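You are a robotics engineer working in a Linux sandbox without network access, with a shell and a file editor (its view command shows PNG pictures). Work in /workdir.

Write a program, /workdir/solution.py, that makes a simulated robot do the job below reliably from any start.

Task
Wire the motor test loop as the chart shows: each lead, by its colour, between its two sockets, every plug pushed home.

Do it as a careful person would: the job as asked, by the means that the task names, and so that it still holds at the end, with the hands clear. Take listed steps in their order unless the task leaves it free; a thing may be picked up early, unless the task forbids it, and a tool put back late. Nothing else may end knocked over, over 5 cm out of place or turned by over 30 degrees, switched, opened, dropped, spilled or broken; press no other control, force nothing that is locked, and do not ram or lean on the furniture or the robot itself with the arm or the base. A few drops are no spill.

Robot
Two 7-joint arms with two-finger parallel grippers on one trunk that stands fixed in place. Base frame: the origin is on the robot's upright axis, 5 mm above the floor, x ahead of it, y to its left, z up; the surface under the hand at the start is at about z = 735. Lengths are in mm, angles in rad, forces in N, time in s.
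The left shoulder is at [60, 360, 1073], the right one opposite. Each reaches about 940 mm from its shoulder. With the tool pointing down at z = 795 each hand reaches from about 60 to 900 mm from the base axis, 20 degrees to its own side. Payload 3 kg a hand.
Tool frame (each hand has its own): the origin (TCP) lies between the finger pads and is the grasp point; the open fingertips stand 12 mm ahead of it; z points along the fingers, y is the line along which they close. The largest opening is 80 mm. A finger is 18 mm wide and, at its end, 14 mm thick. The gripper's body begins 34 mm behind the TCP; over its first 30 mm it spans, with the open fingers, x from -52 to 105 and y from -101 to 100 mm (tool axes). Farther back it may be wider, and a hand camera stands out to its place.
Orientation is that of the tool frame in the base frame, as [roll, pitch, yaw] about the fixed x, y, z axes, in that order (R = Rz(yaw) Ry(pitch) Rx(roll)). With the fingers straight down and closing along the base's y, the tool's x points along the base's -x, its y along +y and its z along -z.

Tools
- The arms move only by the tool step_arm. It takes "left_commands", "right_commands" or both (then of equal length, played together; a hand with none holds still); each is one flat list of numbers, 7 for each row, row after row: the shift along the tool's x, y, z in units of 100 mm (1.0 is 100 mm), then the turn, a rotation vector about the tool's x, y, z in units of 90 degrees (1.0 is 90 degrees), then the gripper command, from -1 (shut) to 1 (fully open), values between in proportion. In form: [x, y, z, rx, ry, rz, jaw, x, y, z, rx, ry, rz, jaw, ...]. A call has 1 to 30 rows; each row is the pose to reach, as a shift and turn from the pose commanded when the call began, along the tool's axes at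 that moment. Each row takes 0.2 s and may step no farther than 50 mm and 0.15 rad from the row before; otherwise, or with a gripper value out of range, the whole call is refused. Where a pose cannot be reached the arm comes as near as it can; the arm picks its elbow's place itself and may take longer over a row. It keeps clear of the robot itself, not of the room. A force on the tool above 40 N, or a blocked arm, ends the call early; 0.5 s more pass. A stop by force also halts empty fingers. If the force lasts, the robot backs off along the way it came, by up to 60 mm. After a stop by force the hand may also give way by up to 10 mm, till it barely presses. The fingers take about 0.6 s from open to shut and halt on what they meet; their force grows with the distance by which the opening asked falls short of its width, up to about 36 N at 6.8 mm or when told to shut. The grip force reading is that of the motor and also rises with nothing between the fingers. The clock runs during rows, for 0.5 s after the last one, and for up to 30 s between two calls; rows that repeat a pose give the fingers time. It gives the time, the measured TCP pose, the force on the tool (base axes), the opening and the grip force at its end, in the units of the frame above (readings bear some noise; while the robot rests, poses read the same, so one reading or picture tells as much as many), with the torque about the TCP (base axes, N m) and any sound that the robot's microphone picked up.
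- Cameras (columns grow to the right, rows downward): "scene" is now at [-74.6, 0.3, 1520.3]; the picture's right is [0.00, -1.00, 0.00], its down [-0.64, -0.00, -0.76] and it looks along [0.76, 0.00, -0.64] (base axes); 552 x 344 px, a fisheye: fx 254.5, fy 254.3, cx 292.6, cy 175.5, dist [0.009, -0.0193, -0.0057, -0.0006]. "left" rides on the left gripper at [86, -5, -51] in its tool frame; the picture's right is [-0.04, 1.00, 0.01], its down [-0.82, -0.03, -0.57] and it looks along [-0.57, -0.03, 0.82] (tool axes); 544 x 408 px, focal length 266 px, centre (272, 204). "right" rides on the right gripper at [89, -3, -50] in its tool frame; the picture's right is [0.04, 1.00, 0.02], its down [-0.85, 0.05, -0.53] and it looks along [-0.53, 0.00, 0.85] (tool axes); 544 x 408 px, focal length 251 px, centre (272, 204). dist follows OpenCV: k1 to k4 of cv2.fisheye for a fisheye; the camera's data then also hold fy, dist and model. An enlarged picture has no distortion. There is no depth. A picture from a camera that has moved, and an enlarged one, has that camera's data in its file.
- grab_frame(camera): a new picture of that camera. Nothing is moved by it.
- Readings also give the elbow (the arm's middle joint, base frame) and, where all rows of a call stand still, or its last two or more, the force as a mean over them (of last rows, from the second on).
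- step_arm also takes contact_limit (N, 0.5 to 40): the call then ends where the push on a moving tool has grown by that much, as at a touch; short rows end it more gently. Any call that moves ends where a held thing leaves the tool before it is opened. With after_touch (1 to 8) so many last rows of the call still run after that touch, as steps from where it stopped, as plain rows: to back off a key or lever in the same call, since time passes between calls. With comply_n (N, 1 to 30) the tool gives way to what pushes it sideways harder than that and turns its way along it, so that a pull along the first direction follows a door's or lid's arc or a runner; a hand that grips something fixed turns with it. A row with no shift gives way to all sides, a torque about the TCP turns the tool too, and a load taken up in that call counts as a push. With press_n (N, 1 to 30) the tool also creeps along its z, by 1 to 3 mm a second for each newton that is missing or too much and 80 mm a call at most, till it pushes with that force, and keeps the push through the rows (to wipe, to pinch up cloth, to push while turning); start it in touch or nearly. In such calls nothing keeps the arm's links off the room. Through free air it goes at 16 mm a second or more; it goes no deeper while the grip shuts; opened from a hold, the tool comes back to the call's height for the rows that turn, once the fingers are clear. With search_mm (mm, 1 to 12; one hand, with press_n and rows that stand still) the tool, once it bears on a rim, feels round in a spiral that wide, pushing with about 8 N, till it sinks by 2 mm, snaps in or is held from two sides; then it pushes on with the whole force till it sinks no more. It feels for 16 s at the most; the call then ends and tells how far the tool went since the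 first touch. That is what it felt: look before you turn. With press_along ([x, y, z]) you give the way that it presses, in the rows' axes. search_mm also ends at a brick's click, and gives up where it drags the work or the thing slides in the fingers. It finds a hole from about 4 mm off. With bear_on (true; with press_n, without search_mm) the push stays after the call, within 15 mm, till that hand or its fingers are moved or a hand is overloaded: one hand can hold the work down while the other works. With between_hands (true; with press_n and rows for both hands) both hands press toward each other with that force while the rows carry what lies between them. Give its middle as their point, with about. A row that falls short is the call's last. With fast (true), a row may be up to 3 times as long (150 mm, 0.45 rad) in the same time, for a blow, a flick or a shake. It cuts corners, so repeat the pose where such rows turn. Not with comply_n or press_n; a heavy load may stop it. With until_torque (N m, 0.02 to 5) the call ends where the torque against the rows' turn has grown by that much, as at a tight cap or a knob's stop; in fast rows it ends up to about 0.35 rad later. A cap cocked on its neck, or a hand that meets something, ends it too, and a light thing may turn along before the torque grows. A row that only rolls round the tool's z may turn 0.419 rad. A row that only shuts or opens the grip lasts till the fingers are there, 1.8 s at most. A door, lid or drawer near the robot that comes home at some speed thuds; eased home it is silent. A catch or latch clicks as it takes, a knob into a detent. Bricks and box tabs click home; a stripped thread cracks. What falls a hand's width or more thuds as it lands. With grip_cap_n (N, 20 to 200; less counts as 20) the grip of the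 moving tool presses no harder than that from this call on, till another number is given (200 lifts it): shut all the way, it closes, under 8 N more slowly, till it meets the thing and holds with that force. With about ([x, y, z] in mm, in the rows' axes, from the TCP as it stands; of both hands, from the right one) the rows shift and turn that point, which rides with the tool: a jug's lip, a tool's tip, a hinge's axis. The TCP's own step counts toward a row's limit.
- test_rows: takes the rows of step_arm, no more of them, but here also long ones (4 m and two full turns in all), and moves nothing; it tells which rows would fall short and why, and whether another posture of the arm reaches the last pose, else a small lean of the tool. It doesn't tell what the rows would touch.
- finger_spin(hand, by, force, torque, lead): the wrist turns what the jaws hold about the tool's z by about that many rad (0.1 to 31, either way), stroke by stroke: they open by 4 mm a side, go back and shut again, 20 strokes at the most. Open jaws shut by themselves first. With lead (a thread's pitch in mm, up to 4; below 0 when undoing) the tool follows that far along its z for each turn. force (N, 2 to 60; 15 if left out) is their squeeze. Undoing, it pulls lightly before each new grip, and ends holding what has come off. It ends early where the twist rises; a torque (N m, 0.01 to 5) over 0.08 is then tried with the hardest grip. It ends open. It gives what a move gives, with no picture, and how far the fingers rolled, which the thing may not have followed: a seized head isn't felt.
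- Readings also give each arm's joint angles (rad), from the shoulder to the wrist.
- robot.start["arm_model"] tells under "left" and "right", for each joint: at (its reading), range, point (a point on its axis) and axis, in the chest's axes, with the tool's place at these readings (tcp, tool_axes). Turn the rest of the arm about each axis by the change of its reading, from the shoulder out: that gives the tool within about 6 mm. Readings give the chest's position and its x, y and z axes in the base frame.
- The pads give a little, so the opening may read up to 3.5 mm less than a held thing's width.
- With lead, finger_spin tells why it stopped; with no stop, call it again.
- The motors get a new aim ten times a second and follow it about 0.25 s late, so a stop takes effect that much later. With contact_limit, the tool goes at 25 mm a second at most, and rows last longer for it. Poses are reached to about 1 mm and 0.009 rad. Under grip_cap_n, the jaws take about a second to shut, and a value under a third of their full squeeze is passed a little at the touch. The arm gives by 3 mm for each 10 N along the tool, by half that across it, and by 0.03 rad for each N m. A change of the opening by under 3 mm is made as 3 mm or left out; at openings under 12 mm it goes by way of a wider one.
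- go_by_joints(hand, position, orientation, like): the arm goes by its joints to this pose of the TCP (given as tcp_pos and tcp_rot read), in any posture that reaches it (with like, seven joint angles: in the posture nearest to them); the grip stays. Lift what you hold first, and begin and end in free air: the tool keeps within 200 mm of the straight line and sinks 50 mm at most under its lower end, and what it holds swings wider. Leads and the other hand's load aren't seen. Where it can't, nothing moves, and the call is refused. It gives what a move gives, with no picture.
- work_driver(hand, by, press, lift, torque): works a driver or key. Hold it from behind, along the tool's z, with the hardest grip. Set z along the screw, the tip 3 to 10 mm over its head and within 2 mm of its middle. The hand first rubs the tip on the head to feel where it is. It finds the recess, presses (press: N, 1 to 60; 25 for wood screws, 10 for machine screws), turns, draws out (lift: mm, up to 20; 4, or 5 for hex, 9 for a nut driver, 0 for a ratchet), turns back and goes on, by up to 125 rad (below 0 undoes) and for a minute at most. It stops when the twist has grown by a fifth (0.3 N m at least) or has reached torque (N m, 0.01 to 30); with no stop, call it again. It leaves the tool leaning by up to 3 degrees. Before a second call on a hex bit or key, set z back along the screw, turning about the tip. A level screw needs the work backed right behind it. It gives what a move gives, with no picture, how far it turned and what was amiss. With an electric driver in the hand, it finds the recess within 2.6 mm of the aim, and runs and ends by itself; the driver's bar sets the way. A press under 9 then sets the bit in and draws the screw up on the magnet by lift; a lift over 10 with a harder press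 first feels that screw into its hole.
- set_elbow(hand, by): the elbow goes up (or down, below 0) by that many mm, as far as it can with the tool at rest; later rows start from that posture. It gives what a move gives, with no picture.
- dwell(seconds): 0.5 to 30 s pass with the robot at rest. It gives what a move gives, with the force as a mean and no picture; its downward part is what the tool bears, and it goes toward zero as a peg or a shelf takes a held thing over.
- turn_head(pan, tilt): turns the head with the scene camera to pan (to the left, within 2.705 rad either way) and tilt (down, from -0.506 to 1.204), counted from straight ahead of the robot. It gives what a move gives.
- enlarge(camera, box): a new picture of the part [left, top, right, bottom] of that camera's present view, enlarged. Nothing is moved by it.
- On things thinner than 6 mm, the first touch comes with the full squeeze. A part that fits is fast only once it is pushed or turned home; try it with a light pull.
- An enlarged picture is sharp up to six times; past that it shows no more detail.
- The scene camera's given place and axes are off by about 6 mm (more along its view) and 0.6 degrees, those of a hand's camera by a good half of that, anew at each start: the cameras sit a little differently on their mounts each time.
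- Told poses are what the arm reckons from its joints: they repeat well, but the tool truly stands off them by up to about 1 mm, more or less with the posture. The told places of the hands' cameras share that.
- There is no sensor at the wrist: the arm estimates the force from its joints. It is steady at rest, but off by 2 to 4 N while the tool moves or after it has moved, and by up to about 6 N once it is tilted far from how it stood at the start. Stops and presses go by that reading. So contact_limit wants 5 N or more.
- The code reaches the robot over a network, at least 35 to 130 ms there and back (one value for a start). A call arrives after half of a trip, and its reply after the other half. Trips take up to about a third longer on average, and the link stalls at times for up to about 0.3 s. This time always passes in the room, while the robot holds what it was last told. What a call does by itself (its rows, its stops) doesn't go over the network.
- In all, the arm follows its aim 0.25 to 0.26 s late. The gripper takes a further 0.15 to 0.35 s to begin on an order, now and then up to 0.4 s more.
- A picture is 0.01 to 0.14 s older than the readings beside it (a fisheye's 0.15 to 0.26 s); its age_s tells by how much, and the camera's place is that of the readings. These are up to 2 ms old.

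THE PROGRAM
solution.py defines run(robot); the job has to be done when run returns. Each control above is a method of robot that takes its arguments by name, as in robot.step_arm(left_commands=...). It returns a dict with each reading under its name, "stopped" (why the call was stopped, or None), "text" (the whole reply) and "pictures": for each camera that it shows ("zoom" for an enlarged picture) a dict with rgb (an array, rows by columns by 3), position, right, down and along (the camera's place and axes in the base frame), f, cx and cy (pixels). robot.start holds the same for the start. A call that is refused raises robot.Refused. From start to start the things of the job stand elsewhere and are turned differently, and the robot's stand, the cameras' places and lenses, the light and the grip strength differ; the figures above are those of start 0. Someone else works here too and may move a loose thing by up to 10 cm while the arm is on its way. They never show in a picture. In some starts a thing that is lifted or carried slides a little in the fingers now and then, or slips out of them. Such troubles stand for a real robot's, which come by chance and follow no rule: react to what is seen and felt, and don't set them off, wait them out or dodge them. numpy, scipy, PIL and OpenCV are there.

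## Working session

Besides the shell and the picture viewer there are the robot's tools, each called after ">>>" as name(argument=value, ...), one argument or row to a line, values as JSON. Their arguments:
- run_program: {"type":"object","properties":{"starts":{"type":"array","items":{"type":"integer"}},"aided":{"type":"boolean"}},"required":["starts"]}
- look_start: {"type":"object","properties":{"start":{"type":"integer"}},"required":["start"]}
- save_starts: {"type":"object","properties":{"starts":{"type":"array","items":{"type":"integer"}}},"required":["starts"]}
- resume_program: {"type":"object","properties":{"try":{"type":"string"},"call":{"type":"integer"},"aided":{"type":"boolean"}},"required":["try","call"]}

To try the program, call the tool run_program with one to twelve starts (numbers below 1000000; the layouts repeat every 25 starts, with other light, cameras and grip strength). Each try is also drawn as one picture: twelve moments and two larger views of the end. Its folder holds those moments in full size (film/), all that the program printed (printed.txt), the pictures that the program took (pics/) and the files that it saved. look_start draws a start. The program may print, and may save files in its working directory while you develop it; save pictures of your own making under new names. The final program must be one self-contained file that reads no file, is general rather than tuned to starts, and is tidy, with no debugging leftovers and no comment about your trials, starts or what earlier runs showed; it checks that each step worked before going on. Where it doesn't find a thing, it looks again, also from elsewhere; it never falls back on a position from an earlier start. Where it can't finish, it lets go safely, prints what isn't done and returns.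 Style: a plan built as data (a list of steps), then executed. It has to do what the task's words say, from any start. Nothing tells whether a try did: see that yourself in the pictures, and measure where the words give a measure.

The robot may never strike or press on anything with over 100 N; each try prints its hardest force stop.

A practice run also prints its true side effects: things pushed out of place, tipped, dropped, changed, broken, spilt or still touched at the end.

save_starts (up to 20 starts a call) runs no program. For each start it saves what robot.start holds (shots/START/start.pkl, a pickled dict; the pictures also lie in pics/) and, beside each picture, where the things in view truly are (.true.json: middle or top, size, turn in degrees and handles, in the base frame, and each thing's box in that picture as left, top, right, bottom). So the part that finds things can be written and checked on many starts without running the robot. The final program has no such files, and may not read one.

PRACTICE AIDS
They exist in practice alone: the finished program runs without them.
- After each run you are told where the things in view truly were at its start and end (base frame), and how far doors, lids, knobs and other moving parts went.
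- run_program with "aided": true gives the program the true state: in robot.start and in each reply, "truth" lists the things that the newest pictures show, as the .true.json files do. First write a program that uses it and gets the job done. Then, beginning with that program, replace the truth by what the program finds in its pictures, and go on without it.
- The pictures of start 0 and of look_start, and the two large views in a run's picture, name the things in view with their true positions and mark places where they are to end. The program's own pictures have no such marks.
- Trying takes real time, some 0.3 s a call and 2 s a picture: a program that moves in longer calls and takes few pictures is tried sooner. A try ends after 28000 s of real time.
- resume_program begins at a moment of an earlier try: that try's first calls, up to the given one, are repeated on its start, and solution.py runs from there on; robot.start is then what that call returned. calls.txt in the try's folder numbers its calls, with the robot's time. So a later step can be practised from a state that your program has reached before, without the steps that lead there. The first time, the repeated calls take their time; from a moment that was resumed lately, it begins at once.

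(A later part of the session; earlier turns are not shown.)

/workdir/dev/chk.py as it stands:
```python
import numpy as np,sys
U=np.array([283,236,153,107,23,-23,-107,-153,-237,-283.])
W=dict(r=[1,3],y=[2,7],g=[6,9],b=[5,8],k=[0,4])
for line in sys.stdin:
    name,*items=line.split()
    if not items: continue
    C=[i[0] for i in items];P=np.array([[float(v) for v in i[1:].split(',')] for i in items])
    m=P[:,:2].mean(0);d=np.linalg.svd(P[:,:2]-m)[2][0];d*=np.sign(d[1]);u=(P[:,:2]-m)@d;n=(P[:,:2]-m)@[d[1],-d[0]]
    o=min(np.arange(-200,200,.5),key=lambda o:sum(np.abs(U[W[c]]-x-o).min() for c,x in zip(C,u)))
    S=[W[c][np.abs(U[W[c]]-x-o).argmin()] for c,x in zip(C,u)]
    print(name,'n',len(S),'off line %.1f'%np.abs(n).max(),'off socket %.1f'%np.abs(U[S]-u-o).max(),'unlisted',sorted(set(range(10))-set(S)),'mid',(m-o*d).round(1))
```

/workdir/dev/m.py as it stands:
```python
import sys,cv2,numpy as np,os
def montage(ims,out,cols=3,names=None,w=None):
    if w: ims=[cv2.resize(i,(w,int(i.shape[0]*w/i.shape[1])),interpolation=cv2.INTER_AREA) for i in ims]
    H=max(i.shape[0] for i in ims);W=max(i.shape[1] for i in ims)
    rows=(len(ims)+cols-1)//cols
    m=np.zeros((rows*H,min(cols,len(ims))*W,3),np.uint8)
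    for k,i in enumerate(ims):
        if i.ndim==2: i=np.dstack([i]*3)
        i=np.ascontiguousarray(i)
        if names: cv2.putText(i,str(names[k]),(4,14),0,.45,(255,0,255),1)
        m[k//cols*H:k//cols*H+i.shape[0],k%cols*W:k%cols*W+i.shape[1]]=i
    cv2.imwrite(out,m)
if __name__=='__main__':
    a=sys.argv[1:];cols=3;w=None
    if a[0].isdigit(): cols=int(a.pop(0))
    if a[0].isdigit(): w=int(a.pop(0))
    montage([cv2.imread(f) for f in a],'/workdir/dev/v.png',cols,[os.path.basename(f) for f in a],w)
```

View /workdir/dev/v.png

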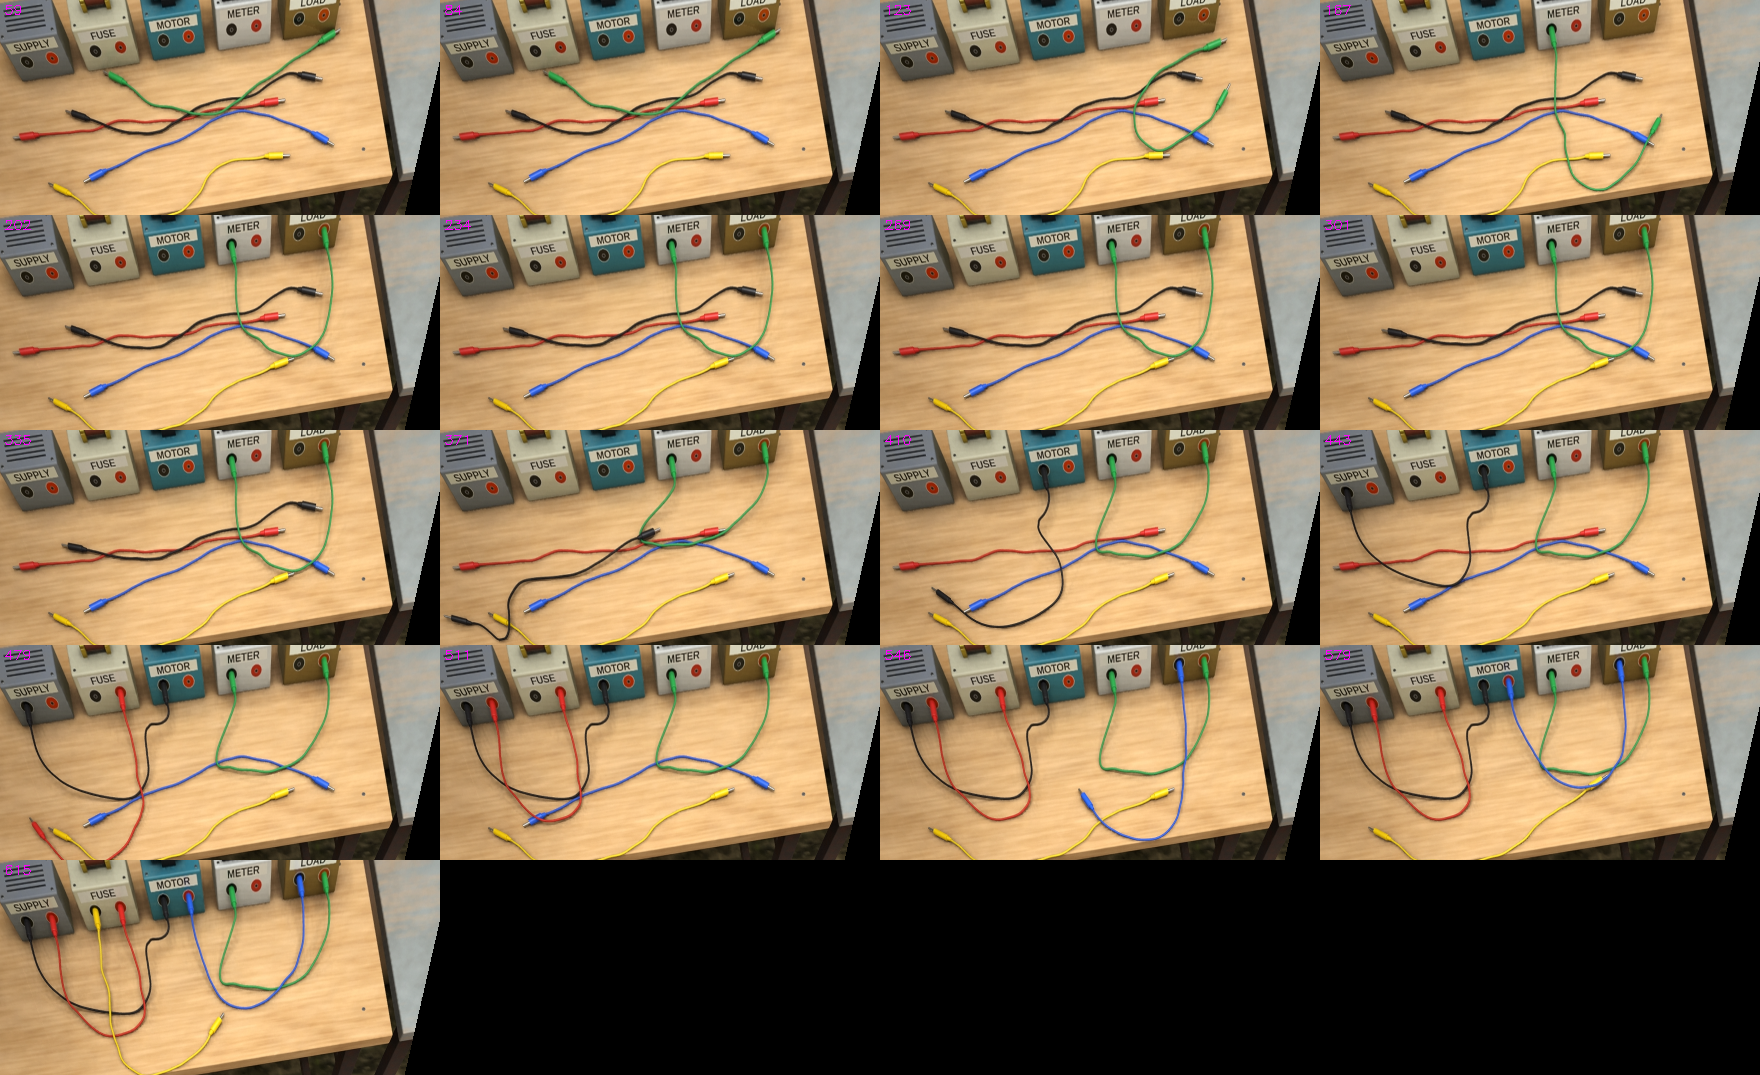

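>>> run_program(
  starts=[124,125,126,127,128,129,130,131,132,133,134,135],
)

```text
start 124: the program ran to its end; ended at 1180 s after 685 calls; force stops 0; side effects: none; picture: runs/055_start124/film.png
truly, at the start (base frame, mm): red test lead middle [593.0, 39.0, 746.0]; red plug middle [627.0, 281.0, 749.0], turned 5.0 degrees; red plug middle [559.0, -203.0, 749.0], turned 170.0 degrees; yellow test lead middle [584.0, 104.0, 747.0]; yellow plug middle [538.0, 333.0, 749.0], turned 169.0 degrees; yellow plug middle [614.0, -120.0, 749.0], turned -18.0 degrees; green test lead middle [753.0, 161.0, 746.0]; green plug middle [656.0, 357.0, 749.0], turned -122.0 degrees; green plug middle [761.0, -79.0, 749.0], turned 165.0 degrees; blue test lead middle [683.0, 12.0, 748.0]; blue plug middle [579.0, 218.0, 749.0], turned 16.0 degrees; blue plug middle [685.0, -213.0, 749.0], turned 168.0 degrees; black test lead middle [686.0, -8.0, 746.0]; black plug middle [648.0, 214.0, 749.0], turned -26.0 degrees; black plug middle [725.0, -239.0, 749.0], turned 179.0 degrees; orange fuse link middle [653.0, 469.0, 757.0], turned -60.0 degrees
truly, at the end (base frame, mm): red test lead middle [629.0, 231.0, 756.0]; red plug middle [746.0, 319.0, 777.0], turned -84.0 degrees; yellow test lead middle [668.0, 83.0, 757.0]; yellow plug middle [776.0, -70.0, 777.0], turned -87.0 degrees; green test lead middle [687.0, -65.0, 768.0]; green plug middle [773.0, -23.0, 777.0], turned 93.0 degrees; green plug middle [786.0, -200.0, 777.0], turned 52.0 degrees; blue test lead middle [660.0, -36.0, 756.0]; blue plug middle [766.0, 60.0, 777.0], turned -86.0 degrees; blue plug middle [783.0, -153.0, 777.0], turned -86.0 degrees; black test lead middle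 [642.0, 218.0, 756.0]; black plug middle [743.0, 365.0, 777.0], turned -89.0 degrees; orange fuse link middle [653.0, 469.0, 757.0], turned -60.0 degrees; brown spares box left lid wing middle [631.0, -607.0, 745.0], turned to 0.0 degrees (shut 90.0, open 0.0); brown spares box lid flap middle [724.0, -511.0, 745.0], turned to 0.0 degrees (shut 90.0, open 0.0); cream outlet module middle [641.0, 667.0, 763.0], turned -46.0 degrees
truly, parts that move: brown spares box left lid wing turns from 90 (shut) to 0 (open) degrees: 0 at the start, 0 to 0 on the way, 0 at the end; brown spares box lid flap turns from 90 (shut) to 0 (open) degrees: 0 at the start, 0 to 0 on the way, 0 at the end; brown spares box lid turns from 90 (shut) to 0 (open) degrees: 0 at the start, 0 to 0 on the way, 0 at the end; brown spares box left back ear turns from 90 (shut) to 0 (open) degrees: 0 at the start, 0 to 0 on the way, 0 at the end; brown spares box right lid wing turns from 90 (shut) to 0 (open) degrees: 0 at the start, 0 to 0 on the way, 0 at the end
blue lead: a plug is not in its socket; trying again
All leads are connected.

start 125: the program ran to its end; ended at 873 s after 490 calls; force stops 0; side effects: none; picture: runs/055_start125/film.png
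truly, at the start (base frame, mm): red test lead middle [628.0, -26.0, 738.0]; red plug middle [672.0, 196.0, 741.0], turned -31.0 degrees; red plug middle [633.0, -252.0, 741.0], turned 165.0 degrees; yellow test lead middle [595.0, 81.0, 739.0]; yellow plug middle [668.0, 297.0, 741.0], turned -3.0 degrees; yellow plug middle [531.0, -109.0, 741.0], turned 136.0 degrees; green test lead middle [740.0, 32.0, 739.0]; green plug middle [799.0, 247.0, 741.0], turned 150.0 degrees; green plug middle [739.0, -190.0, 741.0], turned 137.0 degrees; blue test lead middle [584.0, 27.0, 738.0]; blue plug middle [560.0, 270.0, 741.0], turned 7.0 degrees; blue plug middle [608.0, -215.0, 741.0], turned 13.0 degrees; black test lead middle [706.0, 5.0, 738.0]; black plug middle [766.0, 237.0, 741.0], turned -15.0 degrees; black plug middle [727.0, -225.0, 741.0], turned -140.0 degrees
truly, at the end (base frame, mm): red test lead middle [684.0, 179.0, 752.0]; red plug middle [785.0, 67.0, 768.0], turned -96.0 degrees; yellow test lead middle [674.0, -25.0, 750.0]; yellow plug middle [789.0, 113.0, 768.0], turned 84.0 degrees; yellow plug middle [758.0, -192.0, 768.0], turned -97.0 degrees; green test lead middle [641.0, -209.0, 749.0]; green plug middle [763.0, -146.0, 768.0], turned 84.0 degrees; green plug middle [745.0, -321.0, 768.0], turned -98.0 degrees; blue test lead middle [642.0, -151.0, 749.0]; blue plug middle [771.0, -63.0, 768.0], turned 81.0 degrees; blue plug middle [750.0, -275.0, 768.0], turned 84.0 degrees; black test lead middle [691.0, 144.0, 755.0]; black plug middle [776.0, -16.0, 768.0], turned -97.0 degrees; orange fuse link middle [705.0, 452.0, 749.0], turned -154.0 degrees; brown spares box lid flap middle [629.0, -617.0, 737.0], turned to 0.0 degrees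 (shut 90.0, open 0.0); black dimmer knob middle [746.0, 499.0, 744.0], turned -74.0 degrees
truly, parts that move: brown spares box lid flap turns from 90 (shut) to 0 (open) degrees: 0 at the start, 0 to 0 on the way, 0 at the end; brown spares box left lid wing turns from 90 (shut) to 0 (open) degrees: 0 at the start, 0 to 0 on the way, 0 at the end; brown spares box lid turns from 90 (shut) to 0 (open) degrees: 0 at the start, 0 to 0 on the way, 0 at the end; brown spares box right lid wing turns from 90 (shut) to 0 (open) degrees: 0 at the start, 0 to 0 on the way, 0 at the end
All leads are connected.

start 126: the program ran to its end; ended at 820 s after 491 calls; force stops 0; side effects: none; picture: runs/055_start126/film.png
truly, at the start (base frame, mm): red test lead middle [726.0, 75.0, 738.0]; red plug middle [765.0, 310.0, 738.0], turned 2.0 degrees; red plug middle [652.0, -154.0, 738.0], turned 167.0 degrees; yellow test lead middle [606.0, -26.0, 735.0]; yellow plug middle [620.0, 200.0, 738.0], turned 150.0 degrees; yellow plug middle [522.0, -223.0, 738.0], turned -47.0 degrees; green test lead middle [715.0, -43.0, 737.0]; green plug middle [723.0, 201.0, 738.0], turned 0.0 degrees; green plug middle [692.0, -286.0, 738.0], turned 178.0 degrees; blue test lead middle [649.0, 32.0, 736.0]; blue plug middle [680.0, 272.0, 738.0], turned 166.0 degrees; blue plug middle [620.0, -208.0, 738.0], turned -12.0 degrees; black test lead middle [728.0, -118.0, 735.0]; black plug middle [756.0, 124.0, 738.0], turned 166.0 degrees; black plug middle [710.0, -360.0, 738.0], turned 2.0 degrees; orange fuse link middle [715.0, 345.0, 746.0], turned -86.0 degrees
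truly, at the end (base frame, mm): red test lead middle [673.0, 97.0, 745.0]; red plug middle [804.0, 166.0, 765.0], turned -95.0 degrees; red plug middle [791.0, 37.0, 765.0], turned -96.0 degrees; yellow test lead middle [677.0, -64.0, 752.0]; yellow plug middle [796.0, 82.0, 765.0], turned 85.0 degrees; yellow plug middle [765.0, -222.0, 765.0], turned -135.0 degrees; green test lead middle [650.0, -221.0, 751.0]; green plug middle [753.0, -351.0, 765.0], turned -73.0 degrees; green plug middle [770.0, -177.0, 765.0], turned -98.0 degrees; blue test lead middle [652.0, -181.0, 745.0]; blue plug middle [757.0, -306.0, 765.0], turned -95.0 degrees; blue plug middle [778.0, -92.0, 765.0], turned -97.0 degrees; black test lead middle [684.0, 87.0, 744.0]; black plug middle [783.0, -48.0, 765.0], turned -96.0 degrees; orange fuse link middle [715.0, 345.0, 746.0], turned -86.0 degrees; black dimmer knob middle [730.0, 408.0, 741.0], turned -72.0 degrees
truly, parts that move: brown spares box lid flap turns from 90 (shut) to 0 (open) degrees: 0 at the start, 0 to 0 on the way, 0 at the end; brown spares box left lid wing turns from 90 (shut) to 0 (open) degrees: 0 at the start, 0 to 0 on the way, 0 at the end
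blue lead: the fingers do not hold it (they are 0.0 mm apart); trying again
All leads are connected.

start 127: the program ran to its end; ended at 881 s after 523 calls; force stops 0; side effects: none; picture: runs/055_start127/film.png
truly, at the start (base frame, mm): red test lead middle [698.0, -26.0, 737.0]; red plug middle [705.0, 203.0, 739.0], turned -20.0 degrees; red plug middle [591.0, -221.0, 738.0], turned 133.0 degrees; yellow test lead middle [542.0, -65.0, 735.0]; yellow plug middle [529.0, 154.0, 739.0], turned 14.0 degrees; yellow plug middle [482.0, -286.0, 739.0], turned -56.0 degrees; green test lead middle [668.0, -123.0, 737.0]; green plug middle [756.0, 102.0, 738.0], turned -21.0 degrees; green plug middle [556.0, -323.0, 739.0], turned 149.0 degrees; blue test lead middle [562.0, -111.0, 735.0]; blue plug middle [625.0, 119.0, 739.0], turned 131.0 degrees; blue plug middle [523.0, -343.0, 739.0], turned 116.0 degrees; black test lead middle [635.0, -118.0, 736.0]; black plug middle [663.0, 97.0, 739.0], turned -175.0 degrees; black plug middle [618.0, -332.0, 738.0], turned -44.0 degrees; orange fuse link middle [744.0, 367.0, 745.0], turned -134.0 degrees
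truly, at the end (base frame, mm): red test lead middle [675.0, 66.0, 745.0]; red plug middle [776.0, -28.0, 767.0], turned -102.0 degrees; red plug middle [805.0, 99.0, 767.0], turned -126.0 degrees; yellow test lead middle [653.0, -124.0, 748.0]; yellow plug middle [787.0, 19.0, 767.0], turned -102.0 degrees; yellow plug middle [719.0, -281.0, 767.0], turned 80.0 degrees; green test lead middle [598.0, -284.0, 745.0]; green plug middle [690.0, -408.0, 767.0], turned -83.0 degrees; green plug middle [730.0, -235.0, 767.0], turned -103.0 degrees; blue test lead middle [609.0, -226.0, 746.0]; blue plug middle [701.0, -361.0, 767.0], turned -101.0 degrees; blue plug middle [748.0, -155.0, 767.0], turned -150.0 degrees; black test lead middle [685.0, 45.0, 755.0]; black plug middle [816.0, 146.0, 767.0], turned 77.0 degrees; black plug middle [758.0, -108.0, 767.0], turned -103.0 degrees; brown spares box lid flap middle [540.0, -687.0, 735.0], turned to 0.0 degrees (shut 90.0, open 0.0)
truly, parts that move: brown spares box lid flap turns from 90 (shut) to 0 (open) degrees: 0 at the start, 0 to 0 on the way, 0 at the end; brown spares box left lid wing turns from 90 (shut) to 0 (open) degrees: 0 at the start, 0 to 0 on the way, 0 at the end; brown spares box lid turns from 90 (shut) to 0 (open) degrees: 0 at the start, 0 to 0 on the way, 0 at the end; brown spares box right lid wing turns from 90 (shut) to 0 (open) degrees: 0 at the start, 0 to 0 on the way, 0 at the end
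All leads are connected.

start 128: the program ran to its end; ended at 815 s after 458 calls; force stops 0; side effects: none; picture: runs/055_start128/film.png
truly, at the start (base frame, mm): red test lead middle [690.0, 88.0, 740.0]; red plug middle [776.0, 287.0, 742.0], turned 113.0 degrees; red plug middle [633.0, -145.0, 742.0], turned 167.0 degrees; yellow test lead middle [571.0, 88.0, 739.0]; yellow plug middle [591.0, 315.0, 742.0], turned -38.0 degrees; yellow plug middle [536.0, -127.0, 742.0], turned 134.0 degrees; green test lead middle [714.0, -60.0, 739.0]; green plug middle [796.0, 160.0, 743.0], turned -7.0 degrees; green plug middle [711.0, -281.0, 743.0], turned -138.0 degrees; blue test lead middle [615.0, 25.0, 739.0]; blue plug middle [689.0, 244.0, 742.0], turned 145.0 degrees; blue plug middle [584.0, -209.0, 742.0], turned -27.0 degrees; black test lead middle [667.0, -105.0, 739.0]; black plug middle [698.0, 137.0, 742.0], turned 141.0 degrees; black plug middle [639.0, -347.0, 742.0], turned -3.0 degrees
truly, at the end (base frame, mm): red test lead middle [670.0, 121.0, 753.0]; red plug middle [783.0, 62.0, 770.0], turned -96.0 degrees; red plug middle [796.0, 191.0, 770.0], turned 84.0 degrees; yellow test lead middle [670.0, -28.0, 754.0]; yellow plug middle [788.0, 109.0, 770.0], turned 80.0 degrees; yellow plug middle [756.0, -197.0, 771.0], turned -88.0 degrees; green test lead middle [645.0, -197.0, 749.0]; green plug middle [743.0, -326.0, 770.0], turned -95.0 degrees; green plug middle [761.0, -150.0, 770.0], turned -96.0 degrees; blue test lead middle [642.0, -157.0, 749.0]; blue plug middle [770.0, -67.0, 770.0], turned 79.0 degrees; blue plug middle [748.0, -279.0, 771.0], turned 84.0 degrees; black test lead middle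 [685.0, 127.0, 756.0]; black plug middle [801.0, 238.0, 770.0], turned -88.0 degrees; black plug middle [775.0, -20.0, 770.0], turned 86.0 degrees; black dimmer knob middle [704.0, 454.0, 745.0], turned -59.0 degrees
truly, parts that move: brown spares box lid flap turns from 90 (shut) to 0 (open) degrees: 0 at the start, 0 to 0 on the way, 0 at the end
All leads are connected.

start 129: the program ran to its end; ended at 954 s after 550 calls; force stops 1, the hardest at 40 N; side effects: none; picture: runs/055_start129/film.png
truly, at the start (base frame, mm): red test lead middle [623.0, 292.0, 743.0]; red plug middle [580.0, 531.0, 746.0], turned 93.0 degrees; red plug middle [667.0, 54.0, 746.0], turned -174.0 degrees; yellow test lead middle [569.0, 49.0, 744.0]; yellow plug middle [495.0, 255.0, 746.0], turned -35.0 degrees; yellow plug middle [644.0, -162.0, 746.0], turned 158.0 degrees; green test lead middle [686.0, 151.0, 743.0]; green plug middle [644.0, 374.0, 746.0], turned -26.0 degrees; green plug middle [674.0, -66.0, 746.0], turned 169.0 degrees; blue test lead middle [585.0, 157.0, 743.0]; blue plug middle [557.0, 397.0, 746.0], turned 176.0 degrees; blue plug middle [644.0, -77.0, 746.0], turned 14.0 degrees; black test lead middle [754.0, 151.0, 743.0]; black plug middle [715.0, 388.0, 746.0], turned 179.0 degrees; black plug middle [781.0, -87.0, 746.0], turned -168.0 degrees; orange fuse link middle [598.0, 596.0, 755.0], turned -95.0 degrees
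truly, at the end (base frame, mm): red test lead middle [611.0, 303.0, 753.0]; red plug middle [736.0, 290.0, 773.0], turned 49.0 degrees; red plug middle [707.0, 417.0, 773.0], turned 108.0 degrees; yellow test lead middle [663.0, 152.0, 754.0]; yellow plug middle [726.0, 334.0, 773.0], turned -76.0 degrees; yellow plug middle [794.0, 37.0, 773.0], turned 103.0 degrees; green test lead middle [684.0, -29.0, 752.0]; green plug middle [823.0, -90.0, 773.0], turned -78.0 degrees; blue test lead middle [674.0, 32.0, 754.0]; blue plug middle [813.0, -47.0, 773.0], turned -77.0 degrees; black test lead middle [617.0, 312.0, 752.0]; black plug middle [755.0, 207.0, 773.0], turned -78.0 degrees; orange fuse link middle [598.0, 596.0, 755.0], turned -95.0 degrees; brown spares box left lid wing middle [727.0, -517.0, 743.0], turned to 0.0 degrees (shut 90.0, open 0.0); white switch module middle [674.0, 637.0, 759.0], turned -98.0 degrees; black dimmer knob middle [616.0, 666.0, 750.0], turned -40.0 degrees
truly, parts that move: brown spares box lid flap turns from 90 (shut) to 0 (open) degrees: 0 at the start, 0 to 0 on the way, 0 at the end; brown spares box left lid wing turns from 90 (shut) to 0 (open) degrees: 0 at the start, 0 to 0 on the way, 0 at the end; brown spares box left back ear turns from 90 (shut) to 0 (open) degrees: 0 at the start, 0 to 0 on the way, 0 at the end; brown spares box lid turns from 90 (shut) to 0 (open) degrees: 0 at the start, 0 to 0 on the way, 0 at the end; brown spares box right lid wing turns from 90 (shut) to 0 (open) degrees: 0 at the start, 0 to 0 on the way, 0 at the end
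black lead: seen from close by, it cannot be taken there; trying again
black lead: the fingers do not hold it (they are 18.0 mm apart); trying again
black lead: the left arm did not get there (out of reach); trying again
All leads are connected.

start 130: the program ran to its end; ended at 993 s after 592 calls; force stops 0; side effects: none; picture: runs/055_start130/film.png
truly, at the start (base frame, mm): red test lead middle [721.0, 112.0, 753.0]; red plug middle [744.0, 322.0, 755.0], turned -64.0 degrees; red plug middle [690.0, -105.0, 755.0], turned 168.0 degrees; yellow test lead middle [574.0, -82.0, 754.0]; yellow plug middle [604.0, 147.0, 755.0], turned 169.0 degrees; yellow plug middle [605.0, -314.0, 755.0], turned 0.0 degrees; green test lead middle [738.0, -131.0, 752.0]; green plug middle [776.0, 100.0, 755.0], turned -178.0 degrees; green plug middle [718.0, -369.0, 755.0], turned 173.0 degrees; blue test lead middle [575.0, -150.0, 753.0]; blue plug middle [562.0, 76.0, 755.0], turned -19.0 degrees; blue plug middle [619.0, -367.0, 755.0], turned 135.0 degrees; black test lead middle [623.0, -21.0, 753.0]; black plug middle [730.0, 194.0, 755.0], turned 155.0 degrees; black plug middle [518.0, -234.0, 755.0], turned -81.0 degrees; orange fuse link middle [732.0, 397.0, 761.0], turned -57.0 degrees
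truly, at the end (base frame, mm): red test lead middle [685.0, 123.0, 759.0]; red plug middle [787.0, 21.0, 781.0], turned -97.0 degrees; yellow test lead middle [670.0, -67.0, 762.0]; yellow plug middle [794.0, 65.0, 781.0], turned 81.0 degrees; yellow plug middle [750.0, -236.0, 781.0], turned -102.0 degrees; green test lead middle [629.0, -239.0, 760.0]; green plug middle [756.0, -192.0, 781.0], turned -97.0 degrees; green plug middle [731.0, -365.0, 781.0], turned -99.0 degrees; blue test lead middle [636.0, -202.0, 764.0]; blue plug middle [768.0, -108.0, 781.0], turned -97.0 degrees; blue plug middle [737.0, -321.0, 781.0], turned 82.0 degrees; black test lead middle [690.0, 62.0, 767.0]; black plug middle [775.0, -63.0, 781.0], turned 81.0 degrees; black dimmer knob middle [711.0, 454.0, 757.0], turned -108.0 degrees; orange fuse link middle [732.0, 397.0, 761.0], turned -57.0 degrees; brown spares box lid flap middle [599.0, -656.0, 751.0], turned to 0.0 degrees (shut 90.0, open 0.0)
truly, parts that move: brown spares box lid flap turns from 90 (shut) to 0 (open) degrees: 0 at the start, 0 to 0 on the way, 0 at the end; brown spares box left lid wing turns from 90 (shut) to 0 (open) degrees: 0 at the start, 0 to 0 on the way, 0 at the end; brown spares box lid turns from 90 (shut) to 0 (open) degrees: 0 at the start, 0 to 0 on the way, 0 at the end; brown spares box right lid wing turns from 90 (shut) to 0 (open) degrees: 0 at the start, 0 to 0 on the way, 0 at the end
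All leads are connected.

start 131: the program ran to its end; ended at 885 s after 524 calls; force stops 0; side effects: none; picture: runs/055_start131/film.png
truly, at the start (base frame, mm): red test lead middle [679.0, 44.0, 745.0]; red plug middle [654.0, 282.0, 748.0], turned 1.0 degrees; red plug middle [640.0, -183.0, 748.0], turned 147.0 degrees; yellow test lead middle [558.0, 55.0, 746.0]; yellow plug middle [616.0, 267.0, 749.0], turned -122.0 degrees; yellow plug middle [518.0, -178.0, 748.0], turned 7.0 degrees; green test lead middle [750.0, 101.0, 746.0]; green plug middle [729.0, 326.0, 748.0], turned -29.0 degrees; green plug middle [704.0, -125.0, 748.0], turned 160.0 degrees; blue test lead middle [602.0, -23.0, 745.0]; blue plug middle [579.0, 210.0, 748.0], turned -138.0 degrees; blue plug middle [604.0, -260.0, 748.0], turned 16.0 degrees; black test lead middle [730.0, -1.0, 745.0]; black plug middle [679.0, 234.0, 748.0], turned 168.0 degrees; black plug middle [749.0, -238.0, 748.0], turned 1.0 degrees
truly, at the end (base frame, mm): red test lead middle [656.0, 197.0, 755.0]; red plug middle [779.0, 262.0, 774.0], turned 90.0 degrees; red plug middle [778.0, 132.0, 774.0], turned -92.0 degrees; yellow test lead middle [691.0, 44.0, 758.0]; yellow plug middle [779.0, 177.0, 774.0], turned -90.0 degrees; yellow plug middle [776.0, -128.0, 774.0], turned 91.0 degrees; green test lead middle [652.0, -168.0, 755.0]; green plug middle [777.0, -83.0, 774.0], turned -89.0 degrees; green plug middle [775.0, -258.0, 774.0], turned -96.0 degrees; blue test lead middle [659.0, -109.0, 754.0]; blue plug middle [777.0, 2.0, 774.0], turned -87.0 degrees; blue plug middle [776.0, -213.0, 774.0], turned 91.0 degrees; black test lead middle [667.0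, 173.0, 754.0]; orange fuse link middle [675.0, 497.0, 755.0], turned -54.0 degrees; brown spares box lid flap middle [685.0, -564.0, 744.0], turned to 0.0 degrees (shut 90.0, open 0.0); brown spares box left lid wing middle [584.0, -651.0, 744.0], turned to 0.0 degrees (shut 90.0, open 0.0)
truly, parts that move: brown spares box lid flap turns from 90 (shut) to 0 (open) degrees: 0 at the start, 0 to 0 on the way, 0 at the end; brown spares box left lid wing turns from 90 (shut) to 0 (open) degrees: 0 at the start, 0 to 0 on the way, 0 at the end; brown spares box lid turns from 90 (shut) to 0 (open) degrees: 0 at the start, 0 to 0 on the way, 0 at the end
All leads are connected.

start 132: the program ran to its end; ended at 1031 s after 593 calls; force stops 0; side effects: none; picture: runs/055_start132/film.png
truly, at the start (base frame, mm): red test lead middle [694.0, 27.0, 736.0]; red plug middle [780.0, 256.0, 739.0], turned -2.0 degrees; red plug middle [608.0, -201.0, 739.0], turned 157.0 degrees; yellow test lead middle [565.0, -92.0, 736.0]; yellow plug middle [537.0, 140.0, 739.0], turned -4.0 degrees; yellow plug middle [487.0, -303.0, 739.0], turned 142.0 degrees; green test lead middle [736.0, -93.0, 736.0]; green plug middle [805.0, 116.0, 739.0], turned -17.0 degrees; green plug middle [712.0, -318.0, 739.0], turned 148.0 degrees; blue test lead middle [604.0, -92.0, 736.0]; blue plug middle [649.0, 148.0, 739.0], turned -10.0 degrees; blue plug middle [555.0, -332.0, 739.0], turned 168.0 degrees; black test lead middle [652.0, -155.0, 737.0]; black plug middle [662.0, 55.0, 739.0], turned -70.0 degrees; black plug middle [619.0, -378.0, 739.0], turned -34.0 degrees; orange fuse link middle [725.0, 282.0, 746.0], turned -94.0 degrees
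truly, at the end (base frame, mm): red test lead middle [664.0, 46.0, 745.0]; red plug middle [776.0, -28.0, 767.0], turned 78.0 degrees; red plug middle [799.0, 100.0, 767.0], turned 82.0 degrees; yellow test lead middle [658.0, -108.0, 748.0]; yellow plug middle [784.0, 19.0, 767.0], turned -100.0 degrees; yellow plug middle [729.0, -284.0, 767.0], turned -101.0 degrees; green test lead middle [610.0, -280.0, 746.0]; green plug middle [738.0, -237.0, 767.0], turned 79.0 degrees; green plug middle [706.0, -412.0, 767.0], turned -101.0 degrees; blue test lead middle [630.0, -272.0, 753.0]; blue plug middle [752.0, -156.0, 767.0], turned -100.0 degrees; blue plug middle [714.0, -365.0, 768.0], turned 80.0 degrees; black test lead middle [676.0, 44.0, 750.0]; black plug middle [808.0, 147.0, 767.0], turned -98.0 degrees; black plug middle [761.0, -109.0, 767.0], turned -114.0 degrees; cream outlet module middle [784.0, 468.0, 751.0], turned -105.0 degrees
truly, parts that move: brown spares box lid flap turns from 90 (shut) to 0 (open) degrees: 0 at the start, 0 to 0 on the way, 0 at the end; brown spares box lid turns from 90 (shut) to 0 (open) degrees: 0 at the start, 0 to 0 on the way, 0 at the end
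All leads are connected.

start 133: the program ran to its end; ended at 823 s after 484 calls; force stops 1, the hardest at 40 N; side effects: none; picture: runs/055_start133/film.png
truly, at the start (base frame, mm): red test lead middle [665.0, 18.0, 737.0]; red plug middle [655.0, 255.0, 739.0], turned -172.0 degrees; red plug middle [660.0, -224.0, 739.0], turned -1.0 degrees; yellow test lead middle [558.0, 53.0, 736.0]; yellow plug middle [542.0, 281.0, 739.0], turned -40.0 degrees; yellow plug middle [579.0, -183.0, 739.0], turned 167.0 degrees; green test lead middle [755.0, 106.0, 736.0]; green plug middle [789.0, 328.0, 739.0], turned -20.0 degrees; green plug middle [770.0, -124.0, 739.0], turned 178.0 degrees; blue test lead middle [639.0, -12.0, 736.0]; blue plug middle [597.0, 212.0, 739.0], turned -142.0 degrees; blue plug middle [607.0, -250.0, 739.0], turned -13.0 degrees; black test lead middle [693.0, -68.0, 736.0]; black plug middle [692.0, 174.0, 739.0], turned -180.0 degrees; black plug middle [687.0, -307.0, 739.0], turned -179.0 degrees; orange fuse link middle [760.0, 415.0, 747.0], turned -129.0 degrees
truly, at the end (base frame, mm): red test lead middle [665.0, 151.0, 746.0]; red plug middle [786.0, 95.0, 766.0], turned 88.0 degrees; yellow test lead middle [684.0, -18.0, 747.0]; yellow plug middle [782.0, -165.0, 766.0], turned -89.0 degrees; green test lead middle [665.0, -195.0, 746.0]; green plug middle [780.0, -295.0, 766.0], turned 87.0 degrees; green plug middle [783.0, -120.0, 766.0], turned -91.0 degrees; blue test lead middle [665.0, -132.0, 746.0]; blue plug middle [780.0, -250.0, 766.0], turned -87.0 degrees; blue plug middle [784.0, -35.0, 766.0], turned 95.0 degrees; black test lead middle [675.0, 137.0, 745.0]; black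 plug middle [785.0, 10.0, 766.0], turned 62.0 degrees; black dimmer knob middle [672.0, 508.0, 743.0], turned -59.0 degrees; cream outlet module middle [712.0, 598.0, 751.0], turned -91.0 degrees; orange fuse link middle [760.0, 415.0, 747.0], turned -129.0 degrees; brown spares box lid flap middle [686.0, -600.0, 736.0], turned to 0.0 degrees (shut 90.0, open 0.0)
truly, parts that move: brown spares box lid flap turns from 90 (shut) to 0 (open) degrees: 0 at the start, 0 to 0 on the way, 0 at the end; brown spares box left lid wing turns from 90 (shut) to 0 (open) degrees: 0 at the start, 0 to 0 on the way, 0 at the end
black lead: the fingers do not hold it (they are 15.7 mm apart); trying again
All leads are connected.

start 134: the program ran to its end; ended at 838 s after 494 calls; force stops 0; side effects: none; picture: runs/055_start134/film.png
truly, at the start (base frame, mm): red test lead middle [695.0, 247.0, 739.0]; red plug middle [652.0, 483.0, 741.0], turned -173.0 degrees; yellow test lead middle [507.0, 155.0, 738.0]; yellow plug middle [522.0, 387.0, 741.0], turned -14.0 degrees; yellow plug middle [595.0, -59.0, 741.0], turned -145.0 degrees; green test lead middle [671.0, 225.0, 739.0]; green plug middle [604.0, 436.0, 741.0], turned 13.0 degrees; green plug middle [743.0, 29.0, 741.0], turned 165.0 degrees; blue test lead middle [665.0, 34.0, 738.0]; blue plug middle [564.0, 242.0, 741.0], turned 32.0 degrees; blue plug middle [691.0, -199.0, 741.0], turned 117.0 degrees; black test lead middle [702.0, 131.0, 740.0]; black plug middle [694.0, 370.0, 741.0], turned 178.0 degrees; black plug middle [740.0, -101.0, 741.0], turned -14.0 degrees
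truly, at the end (base frame, mm): red test lead middle [611.0, 265.0, 746.0]; red plug middle [720.0, 364.0, 768.0], turned -80.0 degrees; yellow test lead middle [654.0, 115.0, 752.0]; yellow plug middle [733.0, 280.0, 768.0], turned 97.0 degrees; yellow plug middle [781.0, -21.0, 767.0], turned -179.0 degrees; green test lead middle [669.0, -54.0, 747.0]; green plug middle [774.0, 23.0, 768.0], turned -80.0 degrees; green plug middle [802.0, -150.0, 768.0], turned 102.0 degrees; blue test lead middle [661.0, -21.0, 748.0]; blue plug middle [761.0, 107.0, 768.0], turned -80.0 degrees; blue plug middle [795.0, -106.0, 768.0], turned -85.0 degrees; black test lead middle [627.0, 252.0, 750.0]; black plug middle [713.0, 408.0, 768.0], turned 98.0 degrees; orange fuse link middle [571.0, 569.0, 748.0], turned -73.0 degrees; black dimmer knob middle [567.0, 618.0, 744.0], turned -114.0 degrees; brown spares box left lid wing middle [678.0, -570.0, 737.0], turned to 0.0 degrees (shut 90.0, open 0.0)
truly, parts that move: brown spares box left lid wing turns from 90 (shut) to 0 (open) degrees: 0 at the start, 0 to 0 on the way, 0 at the end; brown spares box lid flap turns from 90 (shut) to 0 (open) degrees: 0 at the start, 0 to 0 on the way, 0 at the end
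black lead: the fingers do not hold it (they are 0.4 mm apart); trying again
All leads are connected.

start 135: the program ran to its end; ended at 808 s after 456 calls; force stops 0; side effects: none; picture: runs/055_start135/film.png
truly, at the start (base frame, mm): red test lead middle [680.0, 159.0, 746.0]; red plug middle [567.0, 356.0, 749.0], turned -156.0 degrees; red plug middle [636.0, -51.0, 749.0], turned 139.0 degrees; yellow test lead middle [572.0, -31.0, 747.0]; yellow plug middle [596.0, 209.0, 749.0], turned 153.0 degrees; yellow plug middle [523.0, -260.0, 749.0], turned -35.0 degrees; green test lead middle [722.0, 150.0, 747.0]; green plug middle [640.0, 353.0, 749.0], turned -137.0 degrees; green plug middle [753.0, -59.0, 749.0], turned 30.0 degrees; blue test lead middle [549.0, -29.0, 746.0]; blue plug middle [536.0, 204.0, 749.0], turned -2.0 degrees; blue plug middle [596.0, -259.0, 749.0], turned -166.0 degrees; black test lead middle [755.0, -24.0, 746.0]; black plug middle [765.0, 219.0, 749.0], turned 177.0 degrees; black plug middle [724.0, -261.0, 749.0], turned -21.0 degrees
truly, at the end (base frame, mm): red test lead middle [642.0, 192.0, 760.0]; red plug middle [768.0, 135.0, 777.0], turned 88.0 degrees; red plug middle [765.0, 265.0, 777.0], turned -96.0 degrees; yellow test lead middle [667.0, 24.0, 758.0]; yellow plug middle [767.0, 182.0, 777.0], turned 88.0 degrees; yellow plug middle [774.0, -125.0, 777.0], turned 92.0 degrees; green test lead middle [664.0, -198.0, 763.0]; green plug middle [773.0, -78.0, 777.0], turned 90.0 degrees; green plug middle [777.0, -255.0, 777.0], turned 91.0 degrees; blue test lead middle [654.0, -89.0, 759.0]; blue plug middle [771.0, 5.0, 777.0], turned -88.0 degrees; blue plug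 middle [776.0, -208.0, 777.0], turned -89.0 degrees; black test lead middle [660.0, 183.0, 764.0]; black plug middle [764.0, 312.0, 777.0], turned -87.0 degrees; black plug middle [770.0, 52.0, 777.0], turned 93.0 degrees; orange fuse link middle [662.0, 464.0, 757.0], turned -64.0 degrees
truly, parts that move: brown spares box lid flap turns from 90 (shut) to 0 (open) degrees: 0 at the start, 0 to 0 on the way, 0 at the end
All leads are connected.
```

```bash
cd /workdir && python dev/chk.py <<'E'
124 r746,319 y776,-70 g773,-23 g786,-200 b766,60 b783,-153 k743,365
125 r785,67 y789,113 y758,-192 g763,-146 g745,-321 b771,-63 b750,-275 k776,-16
126 r804,166 r791,37 y796,82 y765,-222 g753,-351 g770,-177 b757,-306 b778,-92 k783,-48
127 r776,-28 r805,99 y787,19 y719,-281 g690,-408 g730,-235 b701,-361 b748,-155 k816,146 k758,-108
128 r783,62 r796,191 y788,109 y756,-197 g743,-326 g761,-150 b770,-67 b748,-279 k801,238 k775,-20
129 r736,290 r707,417 y726,334 y794,37 g823,-90 b813,-47 k755,207
130 r787,21 y794,65 y750,-236 g756,-192 g731,-365 b768,-108 b737,-321 k775,-63
131 r779,262 r778,132 y779,177 y776,-128 g777,-83 g775,-258 b777,2 b776,-213
132 r776,-28 r799,100 y784,19 y729,-284 g738,-237 g706,-412 b752,-156 b714,-365 k808,147 k761,-109
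133 r786,95 y782,-165 g780,-295 g783,-120 b780,-250 b784,-35 k785,10
134 r720,364 y733,280 y781,-21 g774,23 g802,-150 b761,107 b795,-106 k713,408
135 r768,135 r765,265 y767,182 y774,-125 g773,-78 g777,-255 b771,5 b776,-208 k764,312 k770,52
E
F=""; for s in 124 125 126 129 130 131 133 134; do F="$F $(ls runs/055_start$s/pics/*.png | sort -V | tail -10)"; done; python dev/m.py 10 170 $F; cp dev/v.png dev/v1.png; grep -v "s [a-z_]*$" runs/055_start129/calls.txt | head; grep -v "s [a-z_]*$" runs/055_start133/calls.txt | head
```

```text
124 n 7 off line 0.4 off socket 0.8 unlisted [2, 3, 4] mid [764.5  83. ]
125 n 8 off line 0.5 off socket 0.7 unlisted [0, 1] mid [773.7 -39.5]
126 n 9 off line 0.4 off socket 1.0 unlisted [0] mid [780.6 -69.9]
127 n 10 off line 0.5 off socket 1.8 unlisted [] mid [ 753.1 -130.7]
128 n 10 off line 0.4 off socket 1.1 unlisted [] mid [772.1 -43.9]
129 n 7 off line 0.1 off socket 1.5 unlisted [0, 5, 6] mid [760.  185.4]
130 n 8 off line 0.4 off socket 1.0 unlisted [0, 1] mid [771.7 -85.6]
131 n 8 off line 0.4 off socket 1.1 unlisted [0, 4] mid [777.4  24.9]
132 n 10 off line 0.4 off socket 1.6 unlisted [] mid [ 756.8 -132. ]
133 n 7 off line 0.5 off socket 1.0 unlisted [0, 1, 2] mid [784.4 -12.1]
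134 n 8 off line 0.3 off socket 1.5 unlisted [3, 4] mid [757.3 129.4]
135 n 10 off line 0.0 off socket 1.1 unlisted [] mid [770.5  29. ]
```

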